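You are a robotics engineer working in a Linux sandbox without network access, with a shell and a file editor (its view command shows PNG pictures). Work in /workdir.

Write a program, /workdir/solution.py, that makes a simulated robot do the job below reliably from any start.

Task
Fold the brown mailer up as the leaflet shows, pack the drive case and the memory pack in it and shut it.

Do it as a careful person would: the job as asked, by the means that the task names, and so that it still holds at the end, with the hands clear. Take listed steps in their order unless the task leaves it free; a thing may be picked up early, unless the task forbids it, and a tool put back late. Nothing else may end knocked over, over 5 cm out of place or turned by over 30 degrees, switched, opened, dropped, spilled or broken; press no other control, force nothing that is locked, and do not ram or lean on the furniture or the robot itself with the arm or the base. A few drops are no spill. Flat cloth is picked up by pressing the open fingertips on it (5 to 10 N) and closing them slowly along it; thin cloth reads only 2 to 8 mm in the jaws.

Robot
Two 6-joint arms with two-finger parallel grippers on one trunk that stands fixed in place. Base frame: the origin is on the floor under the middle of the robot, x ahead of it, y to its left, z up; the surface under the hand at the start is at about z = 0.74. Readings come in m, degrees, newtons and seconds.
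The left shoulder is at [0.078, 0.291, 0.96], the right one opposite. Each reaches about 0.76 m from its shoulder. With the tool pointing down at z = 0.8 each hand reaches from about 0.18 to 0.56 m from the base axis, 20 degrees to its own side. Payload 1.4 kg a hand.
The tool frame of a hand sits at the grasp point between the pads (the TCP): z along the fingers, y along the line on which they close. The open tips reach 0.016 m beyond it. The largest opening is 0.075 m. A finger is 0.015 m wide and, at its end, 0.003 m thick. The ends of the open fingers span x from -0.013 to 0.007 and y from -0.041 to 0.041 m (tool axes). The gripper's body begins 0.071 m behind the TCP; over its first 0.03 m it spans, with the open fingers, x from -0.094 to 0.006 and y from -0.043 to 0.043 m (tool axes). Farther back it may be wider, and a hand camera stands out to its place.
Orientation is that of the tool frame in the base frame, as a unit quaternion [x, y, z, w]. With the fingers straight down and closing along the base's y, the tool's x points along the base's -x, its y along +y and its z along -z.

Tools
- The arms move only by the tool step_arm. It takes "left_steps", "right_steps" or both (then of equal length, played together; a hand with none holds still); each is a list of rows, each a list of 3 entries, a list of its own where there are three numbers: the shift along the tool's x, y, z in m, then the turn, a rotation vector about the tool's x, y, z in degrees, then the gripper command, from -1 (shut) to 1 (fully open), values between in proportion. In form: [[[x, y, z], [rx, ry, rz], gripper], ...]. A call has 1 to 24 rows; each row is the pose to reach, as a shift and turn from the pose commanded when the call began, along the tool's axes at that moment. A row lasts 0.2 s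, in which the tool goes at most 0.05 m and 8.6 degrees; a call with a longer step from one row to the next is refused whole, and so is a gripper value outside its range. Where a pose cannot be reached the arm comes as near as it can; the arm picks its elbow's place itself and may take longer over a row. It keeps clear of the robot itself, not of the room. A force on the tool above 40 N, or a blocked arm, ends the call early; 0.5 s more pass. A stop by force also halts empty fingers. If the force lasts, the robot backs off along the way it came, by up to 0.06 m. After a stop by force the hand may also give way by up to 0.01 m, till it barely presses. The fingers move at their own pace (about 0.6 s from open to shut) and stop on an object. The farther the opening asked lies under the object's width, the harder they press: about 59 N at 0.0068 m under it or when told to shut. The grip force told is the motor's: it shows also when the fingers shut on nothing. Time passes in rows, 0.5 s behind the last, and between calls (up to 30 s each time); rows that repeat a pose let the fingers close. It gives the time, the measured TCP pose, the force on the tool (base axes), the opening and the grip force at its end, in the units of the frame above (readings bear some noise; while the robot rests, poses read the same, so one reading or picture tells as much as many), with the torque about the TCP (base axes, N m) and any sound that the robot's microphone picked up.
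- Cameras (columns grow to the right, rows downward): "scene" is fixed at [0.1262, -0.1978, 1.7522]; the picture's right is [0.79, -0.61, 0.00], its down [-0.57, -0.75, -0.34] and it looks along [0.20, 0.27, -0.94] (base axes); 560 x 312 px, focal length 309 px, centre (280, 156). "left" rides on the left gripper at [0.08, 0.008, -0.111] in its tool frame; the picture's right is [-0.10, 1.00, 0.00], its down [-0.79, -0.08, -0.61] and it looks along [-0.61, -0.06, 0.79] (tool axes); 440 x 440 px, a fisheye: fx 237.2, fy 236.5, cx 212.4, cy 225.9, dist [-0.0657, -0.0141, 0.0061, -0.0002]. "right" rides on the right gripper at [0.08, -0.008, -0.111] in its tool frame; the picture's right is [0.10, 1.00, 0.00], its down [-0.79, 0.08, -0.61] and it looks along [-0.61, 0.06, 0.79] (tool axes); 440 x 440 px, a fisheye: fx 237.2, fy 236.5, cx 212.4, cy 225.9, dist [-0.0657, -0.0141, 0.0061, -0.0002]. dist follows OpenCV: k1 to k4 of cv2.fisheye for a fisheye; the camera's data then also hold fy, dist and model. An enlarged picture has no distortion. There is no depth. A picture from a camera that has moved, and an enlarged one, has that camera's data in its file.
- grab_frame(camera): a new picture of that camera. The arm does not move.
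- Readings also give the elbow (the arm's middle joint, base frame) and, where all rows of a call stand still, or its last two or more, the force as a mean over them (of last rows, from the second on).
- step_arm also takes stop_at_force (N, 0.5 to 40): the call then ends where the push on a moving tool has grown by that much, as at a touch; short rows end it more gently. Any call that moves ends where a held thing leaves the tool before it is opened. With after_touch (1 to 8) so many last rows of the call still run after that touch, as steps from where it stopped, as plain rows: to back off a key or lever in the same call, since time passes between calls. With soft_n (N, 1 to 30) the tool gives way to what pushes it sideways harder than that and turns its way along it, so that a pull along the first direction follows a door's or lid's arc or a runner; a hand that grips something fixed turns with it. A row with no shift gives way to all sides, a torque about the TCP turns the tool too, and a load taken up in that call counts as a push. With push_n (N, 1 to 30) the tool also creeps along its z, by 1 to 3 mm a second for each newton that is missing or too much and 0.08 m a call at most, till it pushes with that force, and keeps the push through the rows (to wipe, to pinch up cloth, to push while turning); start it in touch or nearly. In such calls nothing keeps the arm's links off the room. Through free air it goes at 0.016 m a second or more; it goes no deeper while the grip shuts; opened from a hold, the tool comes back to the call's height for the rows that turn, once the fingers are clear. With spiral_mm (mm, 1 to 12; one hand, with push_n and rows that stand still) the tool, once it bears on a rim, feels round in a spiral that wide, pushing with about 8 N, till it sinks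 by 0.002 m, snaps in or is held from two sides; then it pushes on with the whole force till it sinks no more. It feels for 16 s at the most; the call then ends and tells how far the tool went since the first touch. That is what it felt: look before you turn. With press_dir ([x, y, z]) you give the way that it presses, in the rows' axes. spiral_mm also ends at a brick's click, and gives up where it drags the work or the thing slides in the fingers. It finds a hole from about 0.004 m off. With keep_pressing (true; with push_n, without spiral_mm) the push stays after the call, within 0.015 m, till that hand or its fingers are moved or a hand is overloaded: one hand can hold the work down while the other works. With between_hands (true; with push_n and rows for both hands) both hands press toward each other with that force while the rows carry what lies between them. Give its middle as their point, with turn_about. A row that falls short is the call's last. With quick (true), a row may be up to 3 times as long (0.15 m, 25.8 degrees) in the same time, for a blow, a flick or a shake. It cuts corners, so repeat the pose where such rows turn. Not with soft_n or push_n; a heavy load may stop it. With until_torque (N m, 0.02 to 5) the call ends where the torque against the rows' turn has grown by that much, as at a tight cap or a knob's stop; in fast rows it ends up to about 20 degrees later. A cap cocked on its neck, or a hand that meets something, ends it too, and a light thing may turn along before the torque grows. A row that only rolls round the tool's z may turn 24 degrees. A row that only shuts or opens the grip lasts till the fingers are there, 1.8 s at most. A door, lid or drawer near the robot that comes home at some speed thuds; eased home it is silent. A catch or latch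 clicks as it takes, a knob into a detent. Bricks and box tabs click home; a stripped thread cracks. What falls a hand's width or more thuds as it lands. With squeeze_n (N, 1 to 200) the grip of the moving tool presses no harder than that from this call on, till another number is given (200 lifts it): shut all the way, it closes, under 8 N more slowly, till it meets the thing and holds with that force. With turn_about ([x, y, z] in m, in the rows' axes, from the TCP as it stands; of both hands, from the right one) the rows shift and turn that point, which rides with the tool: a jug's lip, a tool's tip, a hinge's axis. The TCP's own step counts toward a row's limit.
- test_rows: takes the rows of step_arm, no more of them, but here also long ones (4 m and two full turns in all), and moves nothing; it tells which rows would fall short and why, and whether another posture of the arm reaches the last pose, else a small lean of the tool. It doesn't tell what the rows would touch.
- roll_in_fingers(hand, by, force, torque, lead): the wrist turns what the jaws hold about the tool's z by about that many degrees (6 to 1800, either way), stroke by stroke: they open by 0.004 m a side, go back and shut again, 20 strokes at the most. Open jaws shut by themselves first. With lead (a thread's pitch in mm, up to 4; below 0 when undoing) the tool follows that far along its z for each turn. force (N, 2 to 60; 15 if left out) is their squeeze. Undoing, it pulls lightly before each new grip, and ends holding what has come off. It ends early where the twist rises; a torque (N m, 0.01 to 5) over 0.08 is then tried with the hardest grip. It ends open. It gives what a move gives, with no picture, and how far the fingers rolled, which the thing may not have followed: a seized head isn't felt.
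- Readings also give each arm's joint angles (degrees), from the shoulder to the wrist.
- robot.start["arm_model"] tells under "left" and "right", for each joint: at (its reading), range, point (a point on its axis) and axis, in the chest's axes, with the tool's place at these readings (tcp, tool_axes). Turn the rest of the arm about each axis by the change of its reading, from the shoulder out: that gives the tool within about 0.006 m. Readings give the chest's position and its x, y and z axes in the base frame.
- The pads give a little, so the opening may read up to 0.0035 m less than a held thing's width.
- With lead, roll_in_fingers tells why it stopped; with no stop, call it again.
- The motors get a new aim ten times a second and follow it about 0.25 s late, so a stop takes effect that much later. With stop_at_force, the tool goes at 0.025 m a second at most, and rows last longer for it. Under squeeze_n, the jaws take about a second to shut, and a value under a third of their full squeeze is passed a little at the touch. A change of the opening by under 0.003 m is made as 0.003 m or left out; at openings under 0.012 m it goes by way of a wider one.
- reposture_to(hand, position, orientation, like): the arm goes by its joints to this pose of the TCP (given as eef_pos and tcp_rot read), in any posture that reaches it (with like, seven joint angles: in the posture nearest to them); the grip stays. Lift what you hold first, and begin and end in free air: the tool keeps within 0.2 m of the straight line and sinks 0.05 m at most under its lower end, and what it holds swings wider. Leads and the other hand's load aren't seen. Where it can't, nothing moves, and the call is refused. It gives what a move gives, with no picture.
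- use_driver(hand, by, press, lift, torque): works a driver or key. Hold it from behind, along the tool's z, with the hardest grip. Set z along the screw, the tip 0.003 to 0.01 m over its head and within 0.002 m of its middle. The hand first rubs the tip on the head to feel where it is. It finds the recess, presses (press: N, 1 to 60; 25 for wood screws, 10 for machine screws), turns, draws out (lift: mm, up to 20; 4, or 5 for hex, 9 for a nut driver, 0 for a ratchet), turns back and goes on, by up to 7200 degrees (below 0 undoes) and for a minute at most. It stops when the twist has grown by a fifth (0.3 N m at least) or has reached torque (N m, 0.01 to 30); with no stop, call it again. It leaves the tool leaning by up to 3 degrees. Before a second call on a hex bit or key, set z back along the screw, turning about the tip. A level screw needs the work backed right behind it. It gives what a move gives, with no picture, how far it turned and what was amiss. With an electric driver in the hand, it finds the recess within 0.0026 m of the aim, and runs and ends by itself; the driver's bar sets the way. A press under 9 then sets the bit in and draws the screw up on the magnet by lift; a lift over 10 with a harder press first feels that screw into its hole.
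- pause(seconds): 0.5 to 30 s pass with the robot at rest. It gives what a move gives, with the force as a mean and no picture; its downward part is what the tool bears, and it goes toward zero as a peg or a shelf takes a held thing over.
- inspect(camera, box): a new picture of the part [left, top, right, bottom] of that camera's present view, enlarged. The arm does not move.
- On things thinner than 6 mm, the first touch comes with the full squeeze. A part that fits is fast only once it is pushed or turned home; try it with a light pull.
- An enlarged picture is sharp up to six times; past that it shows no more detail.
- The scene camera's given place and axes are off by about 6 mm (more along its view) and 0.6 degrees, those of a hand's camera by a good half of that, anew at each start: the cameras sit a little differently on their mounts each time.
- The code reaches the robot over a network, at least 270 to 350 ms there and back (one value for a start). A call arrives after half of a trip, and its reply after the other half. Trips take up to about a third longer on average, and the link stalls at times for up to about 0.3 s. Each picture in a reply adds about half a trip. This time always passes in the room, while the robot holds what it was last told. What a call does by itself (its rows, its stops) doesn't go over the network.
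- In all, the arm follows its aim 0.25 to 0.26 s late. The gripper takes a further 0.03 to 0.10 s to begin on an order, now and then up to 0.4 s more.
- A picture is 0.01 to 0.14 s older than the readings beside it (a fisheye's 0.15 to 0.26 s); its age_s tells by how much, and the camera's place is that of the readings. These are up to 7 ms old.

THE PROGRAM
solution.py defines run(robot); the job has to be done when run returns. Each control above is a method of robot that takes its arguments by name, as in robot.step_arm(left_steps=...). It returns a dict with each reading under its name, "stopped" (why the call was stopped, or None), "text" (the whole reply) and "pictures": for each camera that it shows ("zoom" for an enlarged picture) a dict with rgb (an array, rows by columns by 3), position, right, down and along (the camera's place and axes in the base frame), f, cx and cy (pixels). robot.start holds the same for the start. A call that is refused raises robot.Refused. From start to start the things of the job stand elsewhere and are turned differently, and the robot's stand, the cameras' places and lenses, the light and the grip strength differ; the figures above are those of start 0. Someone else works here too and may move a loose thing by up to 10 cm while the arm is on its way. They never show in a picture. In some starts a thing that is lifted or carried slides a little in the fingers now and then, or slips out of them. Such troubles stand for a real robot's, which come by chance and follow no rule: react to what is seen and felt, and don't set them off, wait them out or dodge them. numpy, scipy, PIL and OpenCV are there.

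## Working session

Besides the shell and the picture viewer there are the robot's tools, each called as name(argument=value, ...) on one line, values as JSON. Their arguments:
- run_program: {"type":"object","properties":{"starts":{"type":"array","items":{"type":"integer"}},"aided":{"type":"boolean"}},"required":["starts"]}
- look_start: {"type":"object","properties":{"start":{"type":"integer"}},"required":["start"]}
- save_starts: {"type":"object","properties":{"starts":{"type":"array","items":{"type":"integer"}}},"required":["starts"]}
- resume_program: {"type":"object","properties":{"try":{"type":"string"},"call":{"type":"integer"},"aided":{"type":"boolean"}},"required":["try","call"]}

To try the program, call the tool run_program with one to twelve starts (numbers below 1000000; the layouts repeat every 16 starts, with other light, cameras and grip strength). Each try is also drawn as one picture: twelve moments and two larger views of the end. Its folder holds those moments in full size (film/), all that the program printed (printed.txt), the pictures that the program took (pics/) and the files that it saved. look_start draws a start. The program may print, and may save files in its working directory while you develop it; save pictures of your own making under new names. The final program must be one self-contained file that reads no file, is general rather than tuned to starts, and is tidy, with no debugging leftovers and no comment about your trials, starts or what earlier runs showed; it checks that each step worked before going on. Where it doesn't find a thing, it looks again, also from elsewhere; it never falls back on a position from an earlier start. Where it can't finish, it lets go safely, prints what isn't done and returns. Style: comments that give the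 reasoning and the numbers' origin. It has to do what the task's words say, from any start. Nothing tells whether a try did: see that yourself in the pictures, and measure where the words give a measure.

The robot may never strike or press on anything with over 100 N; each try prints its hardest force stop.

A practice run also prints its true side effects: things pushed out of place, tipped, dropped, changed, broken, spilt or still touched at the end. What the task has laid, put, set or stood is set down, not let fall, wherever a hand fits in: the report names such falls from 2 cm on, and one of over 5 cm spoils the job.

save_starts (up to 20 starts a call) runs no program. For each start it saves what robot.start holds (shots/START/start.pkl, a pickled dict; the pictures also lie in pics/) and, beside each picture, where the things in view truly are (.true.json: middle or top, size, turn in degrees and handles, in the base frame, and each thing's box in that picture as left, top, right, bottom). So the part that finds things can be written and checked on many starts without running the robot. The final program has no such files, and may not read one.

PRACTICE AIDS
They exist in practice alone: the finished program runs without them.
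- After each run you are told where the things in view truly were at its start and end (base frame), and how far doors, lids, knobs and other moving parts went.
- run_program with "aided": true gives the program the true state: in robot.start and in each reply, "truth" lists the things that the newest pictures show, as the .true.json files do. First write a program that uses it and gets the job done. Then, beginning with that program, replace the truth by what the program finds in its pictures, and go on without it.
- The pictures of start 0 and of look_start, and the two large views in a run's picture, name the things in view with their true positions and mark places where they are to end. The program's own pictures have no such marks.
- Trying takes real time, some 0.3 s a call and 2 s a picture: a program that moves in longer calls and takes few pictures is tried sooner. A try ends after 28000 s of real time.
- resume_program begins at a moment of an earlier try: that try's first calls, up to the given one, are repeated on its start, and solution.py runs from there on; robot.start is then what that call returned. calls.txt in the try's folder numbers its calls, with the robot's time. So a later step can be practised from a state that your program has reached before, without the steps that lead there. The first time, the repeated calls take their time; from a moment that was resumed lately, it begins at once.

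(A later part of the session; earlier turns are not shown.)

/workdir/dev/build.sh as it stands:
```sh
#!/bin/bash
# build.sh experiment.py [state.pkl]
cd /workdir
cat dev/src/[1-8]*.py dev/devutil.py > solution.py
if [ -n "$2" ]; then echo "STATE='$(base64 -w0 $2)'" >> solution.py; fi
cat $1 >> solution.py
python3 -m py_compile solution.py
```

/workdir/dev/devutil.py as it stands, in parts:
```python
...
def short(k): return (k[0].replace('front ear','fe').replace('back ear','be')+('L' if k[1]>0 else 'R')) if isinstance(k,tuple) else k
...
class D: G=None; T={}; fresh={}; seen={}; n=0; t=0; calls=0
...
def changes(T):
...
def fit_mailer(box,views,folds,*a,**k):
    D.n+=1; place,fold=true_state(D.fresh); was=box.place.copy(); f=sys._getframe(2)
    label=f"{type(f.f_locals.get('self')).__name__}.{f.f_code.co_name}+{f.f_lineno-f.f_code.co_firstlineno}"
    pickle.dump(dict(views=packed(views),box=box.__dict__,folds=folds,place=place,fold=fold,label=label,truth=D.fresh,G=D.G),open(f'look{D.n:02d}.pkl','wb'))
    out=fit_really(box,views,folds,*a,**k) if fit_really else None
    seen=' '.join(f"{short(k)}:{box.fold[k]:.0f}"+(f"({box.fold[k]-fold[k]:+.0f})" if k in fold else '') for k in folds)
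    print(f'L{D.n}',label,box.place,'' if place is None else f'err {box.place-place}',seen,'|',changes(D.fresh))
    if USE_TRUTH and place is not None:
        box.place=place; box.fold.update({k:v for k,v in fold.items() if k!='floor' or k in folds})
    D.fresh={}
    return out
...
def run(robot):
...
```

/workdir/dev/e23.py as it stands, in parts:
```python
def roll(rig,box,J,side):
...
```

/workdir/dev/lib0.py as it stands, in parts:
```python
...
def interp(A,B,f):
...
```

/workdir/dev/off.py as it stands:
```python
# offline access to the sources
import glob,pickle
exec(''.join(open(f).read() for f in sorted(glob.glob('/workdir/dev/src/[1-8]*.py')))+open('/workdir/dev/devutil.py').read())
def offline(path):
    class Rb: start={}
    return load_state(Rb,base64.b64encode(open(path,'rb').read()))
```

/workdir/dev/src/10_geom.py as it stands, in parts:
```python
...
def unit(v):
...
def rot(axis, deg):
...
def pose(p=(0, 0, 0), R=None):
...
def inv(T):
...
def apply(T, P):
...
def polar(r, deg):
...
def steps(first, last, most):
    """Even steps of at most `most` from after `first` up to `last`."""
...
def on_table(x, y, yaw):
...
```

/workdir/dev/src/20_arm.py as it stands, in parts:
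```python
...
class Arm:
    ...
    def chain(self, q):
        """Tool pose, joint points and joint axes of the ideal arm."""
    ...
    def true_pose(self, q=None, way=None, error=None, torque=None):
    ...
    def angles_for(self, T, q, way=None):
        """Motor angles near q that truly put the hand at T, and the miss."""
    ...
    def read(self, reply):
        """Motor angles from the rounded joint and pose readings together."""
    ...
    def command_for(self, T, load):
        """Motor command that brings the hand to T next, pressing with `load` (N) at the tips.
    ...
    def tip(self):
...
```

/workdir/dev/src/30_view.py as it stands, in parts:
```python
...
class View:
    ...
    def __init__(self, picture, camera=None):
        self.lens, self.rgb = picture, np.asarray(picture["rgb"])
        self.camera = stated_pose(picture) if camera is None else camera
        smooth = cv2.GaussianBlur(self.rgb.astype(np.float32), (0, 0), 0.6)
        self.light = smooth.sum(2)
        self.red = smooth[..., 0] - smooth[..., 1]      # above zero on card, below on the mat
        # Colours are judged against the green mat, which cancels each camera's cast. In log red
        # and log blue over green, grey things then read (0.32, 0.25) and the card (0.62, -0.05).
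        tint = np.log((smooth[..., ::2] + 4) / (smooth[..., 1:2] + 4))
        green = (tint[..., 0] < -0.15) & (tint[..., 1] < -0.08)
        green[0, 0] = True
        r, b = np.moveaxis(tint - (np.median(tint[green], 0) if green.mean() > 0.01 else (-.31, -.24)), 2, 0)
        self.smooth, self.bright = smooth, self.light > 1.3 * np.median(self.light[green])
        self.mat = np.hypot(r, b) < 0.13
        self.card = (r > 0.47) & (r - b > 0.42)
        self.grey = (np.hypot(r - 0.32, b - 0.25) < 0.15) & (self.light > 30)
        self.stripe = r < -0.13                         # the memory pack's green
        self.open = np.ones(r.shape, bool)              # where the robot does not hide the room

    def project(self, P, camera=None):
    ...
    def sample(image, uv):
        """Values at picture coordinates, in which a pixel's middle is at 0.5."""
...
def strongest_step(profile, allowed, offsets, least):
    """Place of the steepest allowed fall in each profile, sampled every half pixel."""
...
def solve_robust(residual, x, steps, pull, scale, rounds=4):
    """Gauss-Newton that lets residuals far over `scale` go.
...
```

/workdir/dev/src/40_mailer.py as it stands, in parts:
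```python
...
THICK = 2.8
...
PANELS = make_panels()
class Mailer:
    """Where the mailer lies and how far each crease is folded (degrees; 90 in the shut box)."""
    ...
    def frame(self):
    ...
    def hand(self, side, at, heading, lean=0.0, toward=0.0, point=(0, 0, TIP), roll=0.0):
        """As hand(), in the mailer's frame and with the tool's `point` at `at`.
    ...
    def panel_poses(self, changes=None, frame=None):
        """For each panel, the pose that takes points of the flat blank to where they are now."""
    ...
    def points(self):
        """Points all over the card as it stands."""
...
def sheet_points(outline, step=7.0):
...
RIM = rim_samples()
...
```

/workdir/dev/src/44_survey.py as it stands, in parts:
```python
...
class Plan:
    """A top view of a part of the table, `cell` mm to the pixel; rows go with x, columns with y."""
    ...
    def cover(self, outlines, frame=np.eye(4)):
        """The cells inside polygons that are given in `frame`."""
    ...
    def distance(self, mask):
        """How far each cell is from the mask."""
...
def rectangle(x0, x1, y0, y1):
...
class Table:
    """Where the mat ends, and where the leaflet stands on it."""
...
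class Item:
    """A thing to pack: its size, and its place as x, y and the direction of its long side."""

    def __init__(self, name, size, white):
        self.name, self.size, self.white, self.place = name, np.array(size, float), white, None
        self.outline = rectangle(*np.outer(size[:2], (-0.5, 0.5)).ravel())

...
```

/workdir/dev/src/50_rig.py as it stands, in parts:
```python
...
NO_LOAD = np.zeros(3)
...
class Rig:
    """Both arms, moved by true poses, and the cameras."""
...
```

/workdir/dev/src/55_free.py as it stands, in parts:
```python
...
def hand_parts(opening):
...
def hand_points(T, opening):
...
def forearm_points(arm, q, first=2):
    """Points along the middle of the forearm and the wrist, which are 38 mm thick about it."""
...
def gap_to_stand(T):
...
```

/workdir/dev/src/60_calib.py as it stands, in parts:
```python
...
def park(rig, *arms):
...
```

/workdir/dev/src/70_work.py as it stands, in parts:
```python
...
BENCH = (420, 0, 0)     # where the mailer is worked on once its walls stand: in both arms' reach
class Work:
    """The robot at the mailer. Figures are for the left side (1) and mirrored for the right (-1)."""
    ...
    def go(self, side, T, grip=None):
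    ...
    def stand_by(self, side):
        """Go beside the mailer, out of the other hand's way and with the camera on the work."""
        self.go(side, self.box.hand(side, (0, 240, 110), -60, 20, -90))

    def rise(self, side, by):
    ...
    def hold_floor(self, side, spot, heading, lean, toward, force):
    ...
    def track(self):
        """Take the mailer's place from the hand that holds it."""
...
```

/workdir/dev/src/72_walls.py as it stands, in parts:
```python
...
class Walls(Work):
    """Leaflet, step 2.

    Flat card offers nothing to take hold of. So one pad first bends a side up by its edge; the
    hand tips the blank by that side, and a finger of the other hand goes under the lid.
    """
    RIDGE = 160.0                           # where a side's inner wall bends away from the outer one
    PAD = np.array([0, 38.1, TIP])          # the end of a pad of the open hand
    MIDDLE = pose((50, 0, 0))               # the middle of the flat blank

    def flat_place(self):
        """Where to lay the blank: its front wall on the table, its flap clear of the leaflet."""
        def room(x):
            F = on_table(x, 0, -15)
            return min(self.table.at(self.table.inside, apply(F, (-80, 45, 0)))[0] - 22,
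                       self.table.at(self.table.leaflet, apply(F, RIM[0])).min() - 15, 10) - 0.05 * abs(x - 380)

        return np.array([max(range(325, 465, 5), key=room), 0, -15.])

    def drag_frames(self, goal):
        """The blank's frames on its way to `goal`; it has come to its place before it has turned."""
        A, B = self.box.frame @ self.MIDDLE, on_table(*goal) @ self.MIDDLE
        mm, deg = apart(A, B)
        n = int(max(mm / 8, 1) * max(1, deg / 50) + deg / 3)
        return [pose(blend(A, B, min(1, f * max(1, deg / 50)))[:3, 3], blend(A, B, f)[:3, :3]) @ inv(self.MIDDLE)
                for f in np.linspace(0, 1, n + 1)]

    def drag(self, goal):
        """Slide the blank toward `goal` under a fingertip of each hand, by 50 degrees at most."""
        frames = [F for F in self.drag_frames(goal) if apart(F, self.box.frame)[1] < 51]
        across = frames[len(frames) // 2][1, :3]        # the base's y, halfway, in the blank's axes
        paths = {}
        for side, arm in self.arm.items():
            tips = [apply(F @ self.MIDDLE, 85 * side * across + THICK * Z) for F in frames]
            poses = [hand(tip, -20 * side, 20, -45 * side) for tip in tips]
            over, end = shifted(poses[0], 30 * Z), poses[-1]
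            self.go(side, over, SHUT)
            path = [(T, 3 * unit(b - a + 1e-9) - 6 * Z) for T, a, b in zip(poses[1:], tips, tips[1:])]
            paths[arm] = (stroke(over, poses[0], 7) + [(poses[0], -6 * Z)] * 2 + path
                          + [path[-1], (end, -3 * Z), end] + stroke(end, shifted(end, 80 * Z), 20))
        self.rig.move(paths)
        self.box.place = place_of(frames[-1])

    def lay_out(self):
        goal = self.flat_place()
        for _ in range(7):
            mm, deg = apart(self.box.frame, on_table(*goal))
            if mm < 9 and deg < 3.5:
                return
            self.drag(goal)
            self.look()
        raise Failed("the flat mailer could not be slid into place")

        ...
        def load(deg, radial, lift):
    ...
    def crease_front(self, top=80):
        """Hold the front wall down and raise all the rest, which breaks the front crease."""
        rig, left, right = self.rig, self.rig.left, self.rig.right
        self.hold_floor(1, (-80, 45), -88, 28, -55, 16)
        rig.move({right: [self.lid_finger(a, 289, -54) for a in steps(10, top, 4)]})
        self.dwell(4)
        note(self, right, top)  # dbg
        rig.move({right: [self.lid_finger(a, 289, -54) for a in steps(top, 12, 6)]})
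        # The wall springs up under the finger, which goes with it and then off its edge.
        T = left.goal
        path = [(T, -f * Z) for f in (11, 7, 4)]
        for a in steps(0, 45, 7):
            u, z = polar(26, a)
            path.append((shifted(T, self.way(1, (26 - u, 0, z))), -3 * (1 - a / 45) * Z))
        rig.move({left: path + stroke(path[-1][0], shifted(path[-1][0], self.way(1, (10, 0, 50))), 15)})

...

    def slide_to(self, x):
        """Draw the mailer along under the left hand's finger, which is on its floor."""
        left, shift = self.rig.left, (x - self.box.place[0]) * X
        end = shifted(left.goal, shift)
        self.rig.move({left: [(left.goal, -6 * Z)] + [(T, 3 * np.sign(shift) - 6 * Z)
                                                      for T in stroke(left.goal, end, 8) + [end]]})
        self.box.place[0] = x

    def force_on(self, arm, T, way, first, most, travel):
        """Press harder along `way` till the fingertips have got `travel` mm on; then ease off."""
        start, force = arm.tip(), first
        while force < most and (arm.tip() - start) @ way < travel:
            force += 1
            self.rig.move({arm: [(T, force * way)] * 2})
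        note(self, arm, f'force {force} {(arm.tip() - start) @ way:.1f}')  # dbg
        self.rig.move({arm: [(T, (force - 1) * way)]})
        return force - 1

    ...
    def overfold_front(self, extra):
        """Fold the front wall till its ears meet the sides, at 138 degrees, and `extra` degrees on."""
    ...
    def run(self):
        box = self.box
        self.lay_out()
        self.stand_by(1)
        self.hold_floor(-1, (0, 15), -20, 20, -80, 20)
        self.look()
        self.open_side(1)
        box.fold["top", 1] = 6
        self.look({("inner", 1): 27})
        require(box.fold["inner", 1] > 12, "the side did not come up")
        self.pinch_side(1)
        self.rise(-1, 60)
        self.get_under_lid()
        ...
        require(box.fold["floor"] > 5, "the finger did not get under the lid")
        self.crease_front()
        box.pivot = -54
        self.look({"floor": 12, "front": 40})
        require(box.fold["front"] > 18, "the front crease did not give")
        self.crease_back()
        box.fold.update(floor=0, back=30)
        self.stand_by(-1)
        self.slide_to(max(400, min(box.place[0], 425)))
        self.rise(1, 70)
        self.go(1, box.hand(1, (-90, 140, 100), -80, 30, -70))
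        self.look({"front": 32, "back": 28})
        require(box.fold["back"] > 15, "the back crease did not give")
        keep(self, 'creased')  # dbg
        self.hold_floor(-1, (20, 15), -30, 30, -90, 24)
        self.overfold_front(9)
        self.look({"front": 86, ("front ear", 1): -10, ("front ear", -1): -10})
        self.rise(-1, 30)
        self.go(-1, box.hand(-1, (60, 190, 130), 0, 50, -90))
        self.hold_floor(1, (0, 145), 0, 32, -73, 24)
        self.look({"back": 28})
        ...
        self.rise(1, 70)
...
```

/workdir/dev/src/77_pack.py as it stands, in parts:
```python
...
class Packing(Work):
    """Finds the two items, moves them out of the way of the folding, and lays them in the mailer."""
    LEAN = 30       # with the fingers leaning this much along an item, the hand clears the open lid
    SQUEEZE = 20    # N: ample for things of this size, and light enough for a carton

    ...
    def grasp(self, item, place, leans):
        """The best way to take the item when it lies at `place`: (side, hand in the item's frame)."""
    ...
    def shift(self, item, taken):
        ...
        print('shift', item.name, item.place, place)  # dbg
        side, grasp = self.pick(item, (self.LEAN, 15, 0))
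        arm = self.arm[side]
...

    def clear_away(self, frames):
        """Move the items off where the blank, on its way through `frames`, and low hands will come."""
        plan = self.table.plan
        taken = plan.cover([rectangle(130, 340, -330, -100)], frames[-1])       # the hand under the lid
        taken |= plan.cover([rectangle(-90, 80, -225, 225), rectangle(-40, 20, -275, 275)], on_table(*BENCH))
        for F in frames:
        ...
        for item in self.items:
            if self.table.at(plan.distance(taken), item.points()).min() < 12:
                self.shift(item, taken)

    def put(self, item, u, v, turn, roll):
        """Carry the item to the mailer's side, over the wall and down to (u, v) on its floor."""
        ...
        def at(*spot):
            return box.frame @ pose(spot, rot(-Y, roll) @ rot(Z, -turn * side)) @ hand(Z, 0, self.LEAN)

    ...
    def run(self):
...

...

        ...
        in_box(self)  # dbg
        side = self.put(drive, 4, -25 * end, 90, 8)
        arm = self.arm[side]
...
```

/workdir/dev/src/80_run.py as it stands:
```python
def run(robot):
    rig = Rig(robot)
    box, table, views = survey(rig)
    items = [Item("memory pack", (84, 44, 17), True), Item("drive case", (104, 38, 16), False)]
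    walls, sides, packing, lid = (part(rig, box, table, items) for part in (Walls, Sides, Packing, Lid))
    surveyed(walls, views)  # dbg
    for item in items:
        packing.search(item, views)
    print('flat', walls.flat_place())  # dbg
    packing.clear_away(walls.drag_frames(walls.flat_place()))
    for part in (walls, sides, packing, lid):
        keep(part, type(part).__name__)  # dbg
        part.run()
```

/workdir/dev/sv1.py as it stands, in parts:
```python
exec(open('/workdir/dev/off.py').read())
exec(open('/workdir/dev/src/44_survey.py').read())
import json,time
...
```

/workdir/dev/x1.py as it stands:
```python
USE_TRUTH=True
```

```bash
cd /workdir; cat > dev/src/46_fit.py <<'E'
# ------------------------------------------------------------------ measuring the half-folded mailer

def edge_ring(outline, step=6.0):
    """A panel's corners with points between them, on both of its faces: (2, n, 3)."""
    ring = [a + (b - a) * f for a, b in zip(np.array(outline, float), np.roll(outline, -1, 0))
            for f in steps(0, 1, step / np.linalg.norm(b - a))]
    return np.array([np.c_[ring, np.full(len(ring), z)] for z in (0, THICK)])


RINGS = {name: edge_ring(panel[3]) for name, panel in PANELS.items()}
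RING_ENDS = np.cumsum([ring.shape[1] for ring in RINGS.values()])
RING_NEXT = np.concatenate([np.roll(part, -1) for part in np.split(np.arange(RING_ENDS[-1]), RING_ENDS[:-1])])


class Outline:
    """Fits the mailer's outline to the brown in some views; x is its place and the chosen folds."""

    def __init__(self, box, views, folds):
        self.box, self.views, self.folds = box, views, folds
        self.evidence = [np.float32(view.open * (view.light > 30) * (2.0 * view.card - 1)) for view in views]
        self.prior = np.r_[box.place, [box.fold[name] for name in folds]]

    def corners(self, x):
        """Where the panels' rings appear in each view."""
        poses = self.box.panel_poses(dict(zip(self.folds, x[3:])), on_table(*x[:3]))
        P = np.concatenate([apply(poses[name], ring) for name, ring in RINGS.items()], 1)
        return [view.project(P.reshape(-1, 3)).reshape(2, -1, 2) for view in self.views]

    @staticmethod
    def mask(view, uv):
        mask = np.zeros(view.open.shape, np.uint8)
        for face in np.int32((uv - 0.5).clip(-3000, 3000) * 8):
            for ring in np.split(face, RING_ENDS[:-1]):
                cv2.fillPoly(mask, [ring], 1, shift=3)
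        return mask

    def overlap(self, x):
        """Brown pixels inside the outline less the others; unlikely folds cost a little."""
        inside = sum(cv2.sumElems(evidence * self.mask(view, uv))[0]
                     for view, evidence, uv in zip(self.views, self.evidence, self.corners(x)))
        return inside - 3 * np.abs(x - self.prior).sum()

    def search(self, x):
        """Try one number after the other: the place in shrinking steps, a fold over its whole range."""
        for step in (8, 4, 2):
            for i, axis in enumerate(np.eye(len(x))):
                if i < 3:
                    offsets = np.arange(-2, 3) * step / (1 + (i == 2))
                else:
                    offsets = np.r_[0, np.arange(-24, 150, 6) - x[i]] if step == 4 else np.arange(-2, 3) * step
                x = max((x + d * axis for d in offsets), key=self.overlap)
        return x

    def targets(self, view, uv, reach):
        """Pieces of the outline for which the picture shows an edge: face, index, normal, place."""
        mask, ahead = self.mask(view, uv), uv[:, RING_NEXT]
        middle, along = (uv + ahead) / 2, (ahead - uv)[0]
        normal = unit(along[:, ::-1] * (1, -1) + 1e-9)
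        index = np.tile(np.arange(len(normal)), 2)
        normal = np.r_[normal, -normal]
        face = (middle[:, index] * normal).sum(2).argmax(0)
        at = middle[face, index]
        free = np.all([view.sample(mask, at + d * normal) == 0 for d in (2.5, 5)], 0)
        free &= (view.sample(np.uint8(view.open), at) > 0) & (np.linalg.norm(along, axis=1)[index] > 1.5)
        face, index, normal, at = face[free], index[free], normal[free], at[free]
        offsets = np.arange(-reach - 3, reach + 3.01, 0.5)
        line = at[:, None] + offsets[None, :, None] * normal[:, None]
        card, other = (view.sample(np.float32(m & view.open), line) for m in (view.card, ~view.card & (view.light > 90)))
        shift, found = strongest_step(view.sample(view.brown, line), (card[:, :-12] > 0.6) & (other[:, 12:] > 0.6),
                                      offsets, 0.1)
        return face[found], index[found], normal[found], ((at * normal).sum(1) + shift)[found], len(found)

    def refine(self, x):
        """Draw the outline onto the edges. Each picture may shift a little, as its camera may be off.

        Returns x, the uncertainty of each number, and the share of the outline that edges bear out.
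        """
        size, count = len(x), 2 * len(self.views)
        spread = np.r_[15, 15, 8, [15] * (size - 3), [0.5] * count]
        x = mean = np.r_[x, np.zeros(count)]

        def shifted_corners(x):
            return [uv + d for uv, d in zip(self.corners(x[:size]), x[size:].reshape(-1, 2))]

        def residual(x):
            return np.concatenate([((uv[face, i] + uv[face, RING_NEXT[i]]) / 2 * normal).sum(1) - target
                                   for uv, (face, i, normal, target, _) in zip(shifted_corners(x), seen)])

        for reach in (9, 5, 3):
            seen = [self.targets(view, uv, reach) for view, uv in zip(self.views, shifted_corners(x))]
            x, info, r = solve_robust(residual, x, np.full(len(x), 0.05), (mean, spread), max(1, reach / 4), 3)
        self.seen, self.shifts = seen, x[size:]  # dbg
        sigma = np.sqrt(np.diag(np.linalg.inv(info + np.diag(spread ** -2.0))))
        return x[:size], sigma[:size], (np.abs(r) < 2).sum() / (20 + sum(part[-1] for part in seen))


def fit_mailer(box, views, folds):
    """Set the mailer's place and the named folds from pictures; returns the folds' uncertainties."""
    outline = Outline(box, views, folds)
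    x, sigma, share = outline.refine(outline.search(outline.prior))
    box.quality = (round(share, 2), sigma)  # dbg
    box.place = x[:3]
    box.fold.update(zip(folds, x[3:]))
    return dict(zip(folds, sigma[3:]))


E
python3 - <<'E'
p='/workdir/dev/src/30_view.py'; s=open(p).read()
s=s.replace("self.smooth, self.bright = smooth, self.light","self.brown, self.bright = r - b, self.light")
open(p,'w').write(s)
p='/workdir/dev/devutil.py'; s=open(p).read()
s=s.replace("""seen,'|',changes(D.fresh))""","""seen,'q',getattr(box,'quality',[0])[0],'|',changes(D.fresh))""")
open(p,'w').write(s)
E
cat > dev/dry.py <<'E'
# kinematic dry run of the whole job on a saved layout
import sys,json,time
exec(open('/workdir/dev/off.py').read())
import builtins
def dry(s,parts=(0,1,2,3)):
    st=pickle.load(open(f'/workdir/shots/{s}/start.pkl','rb')); st.setdefault('text','')
    T={}
    for f in glob.glob(f'/workdir/shots/{s}/pics/*.true.json'):
        d=json.load(open(f)); T.update({t['name']:t for t in (d['things'] if isinstance(d,dict) else d)})
    tp=lambda n,o=0:np.r_[np.array(T[n]['centre'][:2])*1000,T[n]['yaw']+o]
    class Rb:
        start=st
        def pause(**k): return None
    rig=Rig(Rb); rig.take=lambda r:None; rig.reply={}
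    for a in rig.arms: a.goal=a.true_pose()
    box=Mailer(tp('brown mailer',90))
    ex,ey,eyaw,lx=LAY[s]; F=on_table(ex,ey,eyaw); p=Plan()
    table=Table.__new__(Table); table.plan=p; table.top=p.cover([rectangle(0,700,-460,460)],F); table.inside=p.distance(~table.top)
    table.leaflet=p.distance(p.cover([rectangle(lx,lx+180,-230,210)],F)); table.points=np.concatenate([apply(F,[(lx+155*f,y,255*f) for y in range(-230,211,12)]) for f in np.linspace(0,1,22)])
    items=[Item("memory pack",(84,44,17),True),Item("drive case",(104,38,16),False)]
    for i in items: i.place=tp(i.name); i.find=(lambda i:lambda *a:(i.place.copy(),1))(i)
    ws=[c(rig,box,table,items) for c in (Walls,Sides,Packing,Lid)]
    leaf=cKDTree(table.points); worst={}
    def move(paths,**o):
        f=sys._getframe(1); name=f.f_code.co_name
        if name in ('push','go','come_down','bend','steer'): name=f.f_back.f_code.co_name+'>'+name
        for k in range(max(map(len,paths.values()))):
            for arm,path in paths.items():
                if k>=len(path): continue
                pt=path[k]; Tt,load,arm.grip=(*pt,arm.grip)[:3] if isinstance(pt,tuple) else (pt,NO_LOAD,arm.grip)
                q,miss=arm.command_for(Tt,load); arm.q=arm.aim.copy(); arm.sent=q; arm.opening=37.5*(arm.grip+1); arm.force=np.zeros(3); arm.torque=np.zeros(3)
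                H=hand_points(Tt,arm.opening); oth=rig.arms[arm is rig.left]
                m=dict(miss=-miss+1,leaf=min(leaf.query(H)[0].min(),leaf.query(forearm_points(arm,arm.aim))[0].min()-38)-12,stand=gap_to_stand(arm.chain(q)[0])-2,hand=cKDTree(hand_points(oth.goal,oth.opening)).query(H)[0].min()-20)
                if name not in ('pick','set_down','shift','put','run'): m['item']=cKDTree(np.concatenate([i.points() for i in items])).query(H)[0].min()-10
                for kk,v in m.items():
                    if v<0: key=f'{name}/{arm.name[0]}/{kk}'; worst[key]=min(worst.get(key,0),round(v))
    rig.move=move; rig.settle=lambda *a,**k:None; rig.look=lambda a:None
    park(rig,*rig.arms)
    fp=ws[0].flat_place(); P0=[i.place.copy() for i in items]
    ws[2].clear_away(ws[0].drag_frames(fp))
    moved=[f'{i.name[:3]}->{i.place.round()}' for i,q in zip(items,P0) if np.abs(i.place-q).max()>1]
    for k in parts: ws[k].run()
    builtins.print(s,fp[0],*moved,worst)
LAY={0:(215,80,4,455),1:(250,-60,8,465),2:(272,-20,1,470),3:(222,-45,2,445),4:(278,0,7,465),5:(335,-60,-3,430),6:(240,-135,-2,465),7:(182,0,0,455),8:(352,-45,-1,465),9:(160,-110,-6,465),10:(170,25,0,460),11:(230,0,2,470),12:(305,-45,-1,470),13:(175,50,0,465),14:(150,20,2,470),15:(155,-80,-6,465)}
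def require(c,m):
    if not c and ('room' in m or 'gets at' in m): builtins.print('REQ',m)
def print(*a,**k): pass
note=keep=in_box=item_error=print
def look(self,e=None):
    self.track(); self.box.fold.update(e or {})
Work.look=look; Packing.holds=lambda *a:None
if __name__=='__main__':
    parts=[int(c) for c in sys.argv[1]]
    for s in sys.argv[2:]: dry(int(s),parts)
E
time python3 dev/dry.py 0123 3
```

```text
3 360.0 mem->[ 356. -392.   10.] dri->[404. 352. 170.] {'get_under_side/l/item': -1}
real	0m10.391s
user	0m9.487s
sys	0m0.172s
```

```bash
cd /workdir; sed -i 's/rectangle(130, 340, -330, -100)/rectangle(180, 330, -260, -100)/; s/rectangle(-40, 20, -275, 275)/rectangle(-40, 40, -285, 285)/' dev/src/77_pack.py; (python3 dev/dry.py 0123 0 1 2 4 5 6 7 8 > /tmp/a.txt 2>&1 &  python3 dev/dry.py 0123 9 10 11 12 13 14 15 > /tmp/b.txt 2>&1; wait); cat /tmp/a.txt /tmp/b.txt
```

```text
0 370.0 mem->[ 320. -284.  250.] {}
1 380.0 dri->[512. 328. -10.] {'get_under_side/l/item': -1}
2 380.0 mem->[ 524. -368.  190.] {'stand_by>go/r/item': -2, 'stand_by>go/r/miss': -269, 'drag>go/r/miss': -391, 'drag/r/miss': -401, 'get_under_side/l/item': 0}
4 380.0 mem->[ 524. -368.  190.] dri->[392. 352. 170.] {}
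5 440.0 dri->[500. 340. 170.] {'stand_by>go/l/miss': -50, 'drag>go/l/miss': -42, 'pinch_side/l/miss': -8, 'get_under_side/l/item': -1}
6 380.0 dri->[560. 256. 170.] {}
7 330.0 mem->[ 380. -344.  190.] dri->[308. 292. -70.] {'hold_floor>come_down/l/stand': -24, 'crease_front/l/stand': -13, 'overfold_back/r/leaf': -11, 'get_under_side/r/item': -2}
8 450.0 {'pinch_side/l/miss': -30}
9 330.0 dri->[560. 256. -10.] {'stand_by>go/l/miss': -392, 'drag>go/l/miss': -446, 'drag/l/miss': -403, 'open_side>come_down/l/miss': -364, 'open_side/l/miss': -345, 'pinch_side/l/miss': -312, 'get_under_lid/l/miss': -361, 'let_go/l/miss': -311, 'rise/l/miss': -357, 'hold_floor>come_down/l/miss': -375, 'crease_front/l/miss': -403, 'overfold_back/r/leaf': -11}
10 325.0 mem->[ 392. -344.   10.] {'hold_floor>come_down/l/stand': -28, 'crease_front/l/stand': -18, 'overfold_back/r/leaf': -6, 'get_under_side/r/item': -2}
11 380.0 dri->[452. 352. -10.] {'get_under_side/r/item': -1}
12 400.0 mem->[ 500. -356.   10.] dri->[560. 256. 170.] {'get_under_side/r/item': -1}
13 335.0 mem->[ 332. -320.   10.] {'hold_floor>come_down/l/stand': -19, 'crease_front/l/stand': -9}
14 325.0 {'hold_floor>come_down/l/stand': -28, 'crease_front/l/stand': -18, 'overfold_back/r/leaf': -2, 'get_under_side/r/item': -1}
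REQ no hand gets at the drive case
Traceback (most recent call last):
  File "/workdir/dev/dry.py", line 54, in <module>
    for s in sys.argv[2:]: dry(int(s),parts)
                           ~~~^^^^^^^^^^^^^^
  File "/workdir/dev/dry.py", line 42, in dry
    for k in parts: ws[k].run()
                    ~~~~~~~~~^^
  File "<string>", line 1887, in run
  File "<string>", line 1845, in put
  File "<string>", line 1767, in pick
TypeError: cannot unpack non-iterable NoneType object
```

```bash
cd /workdir; python3 - <<'E'
p='dev/src/72_walls.py'; s=open(p).read()
a=s.index('    def flat_place'); b=s.index('    def drag_frames')
s=s[:a]+'''    def flat_place(self):
        """Where to lay the blank: its front wall on the table, its flap clear of the leaflet.

        Near the robot it is turned more, to keep the left hand off the stand; far off less, for reach.
        """
        def room(place):
            F, table = on_table(*place), self.table
            return min(table.at(table.inside, apply(F, (-80, 45, 0)))[0] - 22,
                       table.at(table.leaflet, apply(F, RIM[0])).min() - 12, 8) - 0.05 * abs(place[0] - 380)

        return max(((x, 0, np.interp(x, (325, 365, 420, 455), (-32, -15, -15, -6))) for x in range(325, 460, 5)),
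                   key=room)

    def creased_place(self):
        """With the lid off the table there is room for a place that suits both arms."""
        places = [(x, 0, -10) for x in range(380, 435, 5)]
        return next((place for place in places if self.table.at(
            self.table.inside, apply(on_table(*place), (-54, 0, 0)))[0] > 15), places[-1])

'''+s[b:]
s=s.replace("apply(F @ self.MIDDLE, 85 * side * across + THICK * Z)","apply(F, 85 * side * across + THICK * Z)")
s=s.replace('''    def lay_out(self):
        goal = self.flat_place()
''','''    def slide(self, goal):
''').replace("the flat mailer could not be slid","the mailer could not be slid").replace("self.lay_out()","self.slide(self.flat_place())")
a=s.index('    def slide_to'); b=s.index('    def force_on')
s=s[:a]+s[b:]
s=s.replace('''        self.slide_to(max(400, min(box.place[0], 425)))
        self.rise(1, 70)
        self.go(1, box.hand(1, (-90, 140, 100), -80, 30, -70))
        self.look({"front": 32, "back": 28})
        require(box.fold["back"] > 15, "the back crease did not give")
''','''        self.rise(1, 70)
        self.look({"front": 32, "back": 28})
        require(box.fold["back"] > 15, "the back crease did not give")
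        self.slide(self.creased_place())
        self.go(1, box.hand(1, (-90, 140, 100), -80, 30, -70))
''').replace('''        self.overfold_front(9)
''','''        self.look({"front": 32})
        self.overfold_front(9)
''')
open(p,'w').write(s)
p='dev/src/70_work.py'; s=open(p).read()
s=s.replace("self.go(side, self.box.hand(side, (0, 240, 110), -60, 20, -90))","self.go(side, Mailer(BENCH).hand(side, (0, 230, 110), -60, 20, -90))")
open(p,'w').write(s)
p='dev/src/77_pack.py'; s=open(p).read()
s=s.replace('''            if self.table.at(plan.distance(taken), item.points()).min() < 12:
''','''            if (self.table.at(plan.distance(taken), item.points()).min() < 12
                    or not self.grasp(item, item.place, [self.LEAN])):
''')
open(p,'w').write(s)
E
(python3 dev/dry.py 0 0 1 2 4 5 6 7 8 > /tmp/a.txt 2>&1 &  python3 dev/dry.py 0 9 10 11 12 13 14 15 3 > /tmp/b.txt 2>&1; wait); cat /tmp/a.txt /tmp/b.txt; cat > dev/p15.py <<'E'
exec(open('/workdir/dev/off.py').read())
st=pickle.load(open('/workdir/shots/3/start.pkl','rb')); st.setdefault('text','')
class Rb: start=st
rig=Rig(Rb); L,R=rig.arms; box=Mailer(BENCH)
for k in box.fold:
    n=k[0] if isinstance(k,tuple) else k
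    box.fold[k]={'floor':0,'lid':0,'flap':0,'wing':0,'top':82,'inner':98}.get(n,90)
def gaps(arm,T,opening,n=3):
    q,miss=arm.angles_for(T,arm.home); out=[]
    fine=lambda P:np.concatenate([P]+[(P[:-k]+P[k:])/2 for k in (1,2)])
    parts=dict(zip(('f+','f-','run','mot','stalk','cam'),[apply(T,fine(p)) for p in hand_parts(opening)])); parts['arm']=forearm_points(arm,q)
    for k,P in box.panel_poses().items():
        t=cKDTree(apply(P,FINE[k]))
        for pn,Q in parts.items(): out.append((round(t.query(Q)[0].min()-1.4-38*(pn=='arm')),short(k),pn))
    return f'miss {miss:.0f} stand {gap_to_stand(T):.0f} '+' '.join(f'{b}/{c}:{a}' for a,b,c in sorted(out)[:n])
FINE={k:sheet_points(p[3],2.5) for k,p in PANELS.items()}
if __name__=='__main__':
  for u,roll in ((0,0),(0,5),(4,8),(4,12),(8,14)):
    for v,z in ((25,4),(15,40),(15,75)):
        print(u,roll,z,gaps(L,box.frame@pose((u,v,z),rot(-Y,roll)@rot(Z,-90))@hand(Z,0,30),45))
E
python3 dev/p15.py
```

```text
0 375 mem->[ 320. -284.  250.] {}
1 380 dri->[512. 328. -10.] {}
2 380 mem->[ 524. -368.  190.] {}
4 380 mem->[ 524. -368.  190.] dri->[392. 352. 170.] {}
5 445 dri->[500. 340. 170.] {'crease_back/r/miss': -4, 'stand_by>go/r/miss': -462, 'drag>go/r/miss': -366}
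6 380 dri->[560. 256. 170.] {}
7 340 mem->[ 332. -320.  190.] dri->[308. 292. -70.] {'hold_floor>come_down/l/stand': -2, 'overfold_back/r/leaf': -9}
8 455 {'get_under_lid>go/r/miss': -15, 'get_under_lid/r/miss': -18, 'crease_front/r/miss': -500, 'crease_back/r/miss': -450, 'stand_by>go/r/miss': -11}
9 335 dri->[560. 256. -10.] {'hold_floor>come_down/l/stand': -3, 'overfold_back/r/leaf': -10}
10 335 mem->[ 320. -284.   70.] {'hold_floor>come_down/l/stand': -3, 'overfold_back/r/leaf': -7}
11 380 dri->[452. 352. -10.] {}
12 400 mem->[ 500. -356.   10.] dri->[560. 256. 170.] {}
13 345 mem->[ 332. -320.   10.] {'drag/l/stand': -2, 'drag/r/stand': -1, 'hold_floor>come_down/l/stand': 0, 'overfold_back/r/leaf': -4}
14 330 mem->[ 344. -380.   10.] {'hold_floor>come_down/r/stand': -3, 'hold_floor>come_down/l/stand': -4, 'overfold_back/r/leaf': -6}
15 330 dri->[320. 316. 110.] {'drag/r/stand': -12, 'hold_floor>come_down/r/stand': -3, 'hold_floor>come_down/l/stand': -4, 'overfold_back/r/leaf': -11}
3 365 dri->[404. 352. 170.] {}
0 0 4 miss 0 stand 189 flap/arm:-9 floor/f+:-1 floor/f-:-1
0 0 40 miss 0 stand 189 flap/arm:-2 lid/f+:0 flap/f+:3
0 0 75 miss 0 stand 193 flap/f+:0 lid/f+:0 flap/run:5
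0 5 4 miss 0 stand 182 floor/f-:0 floor/f+:1 front/f-:1
0 5 40 miss 0 stand 182 lid/f+:7 flap/f+:11 lid/run:11
0 5 75 miss 0 stand 186 lid/f+:7 flap/f+:8 lid/run:11
4 8 4 miss 0 stand 181 floor/f-:-1 front/f-:1 floor/f+:2
4 8 40 miss 0 stand 182 lid/f+:7 lid/run:11 flap/f+:13
4 8 75 miss 0 stand 186 lid/f+:7 flap/f+:9 lid/run:11
4 12 4 miss 0 stand 176 floor/f-:0 front/f-:0 floor/f+:4
4 12 40 miss 0 stand 176 lid/f+:12 front/f-:14 lid/run:17
4 12 75 miss 0 stand 180 lid/f+:12 flap/f+:14 lid/run:17
8 14 4 miss 0 stand 177 floor/f-:-1 front/f-:0 front/run:1
8 14 40 miss 0 stand 177 lid/f+:10 front/f-:15 lid/run:16
8 14 75 miss 0 stand 181 lid/f+:10 flap/f+:13 lid/run:16
```

```bash
cd /workdir; python3 - <<'E'
p='dev/src/72_walls.py'; s=open(p).read()
a=s.index('    def flat_place'); b=s.index('    def drag_frames')
s=s[:a]+'''    def flat_place(self):
        """Where to lay the blank: its front wall on the table, its flap clear of the leaflet.

        Near the robot it is turned more, which keeps the left hand off the robot's stand.
        """
        def room(place):
            F, table = on_table(*place), self.table
            return min(table.at(table.inside, apply(F, (*self.FRONT_SPOT, 0)))[0] - 18,
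                       table.at(table.leaflet, apply(F, RIM[0])).min() - 12, 8) - 0.05 * abs(place[0] - 380)

        return max(((x, 0, np.interp(x, (325, 365), (-32, -15))) for x in range(325, 435, 5)), key=room)

    def creased_place(self):
        """With the lid off the table, there is room to come at the front wall from outside."""
        x = self.flat_place()[0]
        return max(x, 368), 0, np.interp(x, (330, 375), (-22, -12))

'''+s[b:]
s=s.replace('''# the middle of the flat blank
''','''# the middle of the flat blank
    FRONT_SPOT = (-76, 62)                  # where the flat front wall is held down
''')
s=s.replace("self.hold_floor(1, (-80, 45), -88, 28, -55, 16)","self.hold_floor(1, self.FRONT_SPOT, -88, 28, -55, 20)").replace("(11, 7, 4)","(15, 11, 7, 4)").replace("polar(26, a)","polar(22, a)").replace("(26 - u, 0, z)","(22 - u, 0, z)")
s=s.replace("hand(tip, -20 * side, 20, -45 * side)","hand(tip, -20 * side, 18, np.interp(tip[0], (300, 480), (-90, -45)) * side)")
s=s.replace("self.hold_floor(-1, (0, 15), -20, 20, -80, 20)","self.hold_floor(-1, (8, 15), -20, 20, -80, 20)")
s=s.replace("def slide(self, goal):","def slide(self, goal, within):").replace("if mm < 9 and deg < 3.5:","if mm < within and deg < within / 2.5:").replace("self.slide(self.flat_place())","self.slide(self.flat_place(), 8)").replace("self.slide(self.creased_place())","self.slide(self.creased_place(), 14)")
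open(p,'w').write(s)
p='dev/src/77_pack.py'; s=open(p).read()
s=s.replace("    LEAN = 30       # with the fingers leaning this much along an item, the hand clears the open lid\n","")
s=s.replace("[self.LEAN]","[item.lean]").replace("(self.LEAN, 15, 0)","(item.lean, 15, 30, 0)").replace("hand(Z, 0, self.LEAN)","hand(Z, 0, item.lean)").replace("0, self.LEAN)","0, memory.lean)").replace("self.put(drive, 4, -25 * end, 90, 8)","self.put(drive, 9, -25 * end, 90, 14)")
s=s.replace('''        place = next((p for p in places if self.grasp(item, p, [item.lean])), None)
''','''        place = next((p for p in places if all(self.grasp(item, p, [lean]) for lean in (5, item.lean))), None)
''')
open(p,'w').write(s)
p='dev/src/44_survey.py'; s=open(p).read()
s=s.replace('''    def __init__(self, name, size, white):
        self.name, self.size, self.white, self.place = name, np.array(size, float), white, None
''','''    def __init__(self, name, size, white, lean):
        self.name, self.size, self.white, self.place = name, np.array(size, float), white, None
        self.lean = lean        # of the fingers along it, so that the hand fits into the mailer
''')
open(p,'w').write(s)
E
sed -i 's/17), *True)/17), True, 30)/; s/16), *False)/16), False, 8)/' dev/src/80_run.py dev/dry.py; sed -i 's/hand(Z,0,30)/hand(Z,0,8)/; s/((0,0),(0,5),(4,8),(4,12),(8,14))/((8,10),(9,14),(12,17))/' dev/p15.py;  python3 dev/p15.py
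(python3 dev/dry.py 02 2 5 6 7 8 > /tmp/a.txt 2>&1 &  python3 dev/dry.py 02 9 10 12 13 14 15 > /tmp/b.txt 2>&1; wait); cat /tmp/a.txt /tmp/b.txt
```

```text
8 10 4 miss 0 stand 183 floor/f-:-1 front/f-:3 floor/f+:5
8 10 40 miss 0 stand 183 lid/f+:7 lid/run:12 wingR/f+:17
8 10 75 miss 0 stand 187 lid/f+:7 flap/f+:8 flap/run:12
9 14 4 miss 0 stand 178 floor/f-:0 front/f-:0 floor/f+:7
9 14 40 miss 0 stand 179 lid/f+:12 lid/run:18 back/f+:19
9 14 75 miss 0 stand 182 lid/f+:12 flap/f+:13 flap/run:18
12 17 4 miss 0 stand 177 front/f-:-1 floor/f-:0 floor/f+:8
12 17 40 miss 0 stand 177 lid/f+:13 back/f+:17 front/f-:19
12 17 75 miss 0 stand 181 lid/f+:13 flap/f+:14 flap/run:20
2 380 mem->[ 524. -368.  190.] {'put/r/stand': -5}
5 425 dri->[500. 340. 170.] {}
6 380 dri->[560. 256. 170.] {'put/r/stand': -5}
7 340 mem->[ 332. -320.  190.] dri->[308. 292. -10.] {'hold_floor>come_down/l/stand': -1, 'put/r/stand': -25}
8 430 {}
9 335 dri->[560. 256. -10.] {'hold_floor>come_down/l/stand': -2, 'put/r/stand': -27}
10 335 mem->[ 320. -284.   70.] {'hold_floor>come_down/l/stand': -2, 'put/r/stand': -30}
12 390 mem->[ 488. -356.   10.] dri->[560. 256. 170.] {}
13 345 mem->[ 332. -320.   10.] {'hold_floor>come_down/l/stand': 0, 'put/r/stand': -22}
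14 330 mem->[ 344. -380.   10.] {'hold_floor>come_down/l/stand': -3, 'put/r/stand': -33}
15 330 {'hold_floor>come_down/l/stand': -3, 'put/r/stand': -29}
```

```bash
cd /workdir; sed -i 's/self.put(drive, 9,/self.put(drive, 11,/' dev/src/77_pack.py; dev/build.sh dev/x1.py
```

```text
(no output)
```

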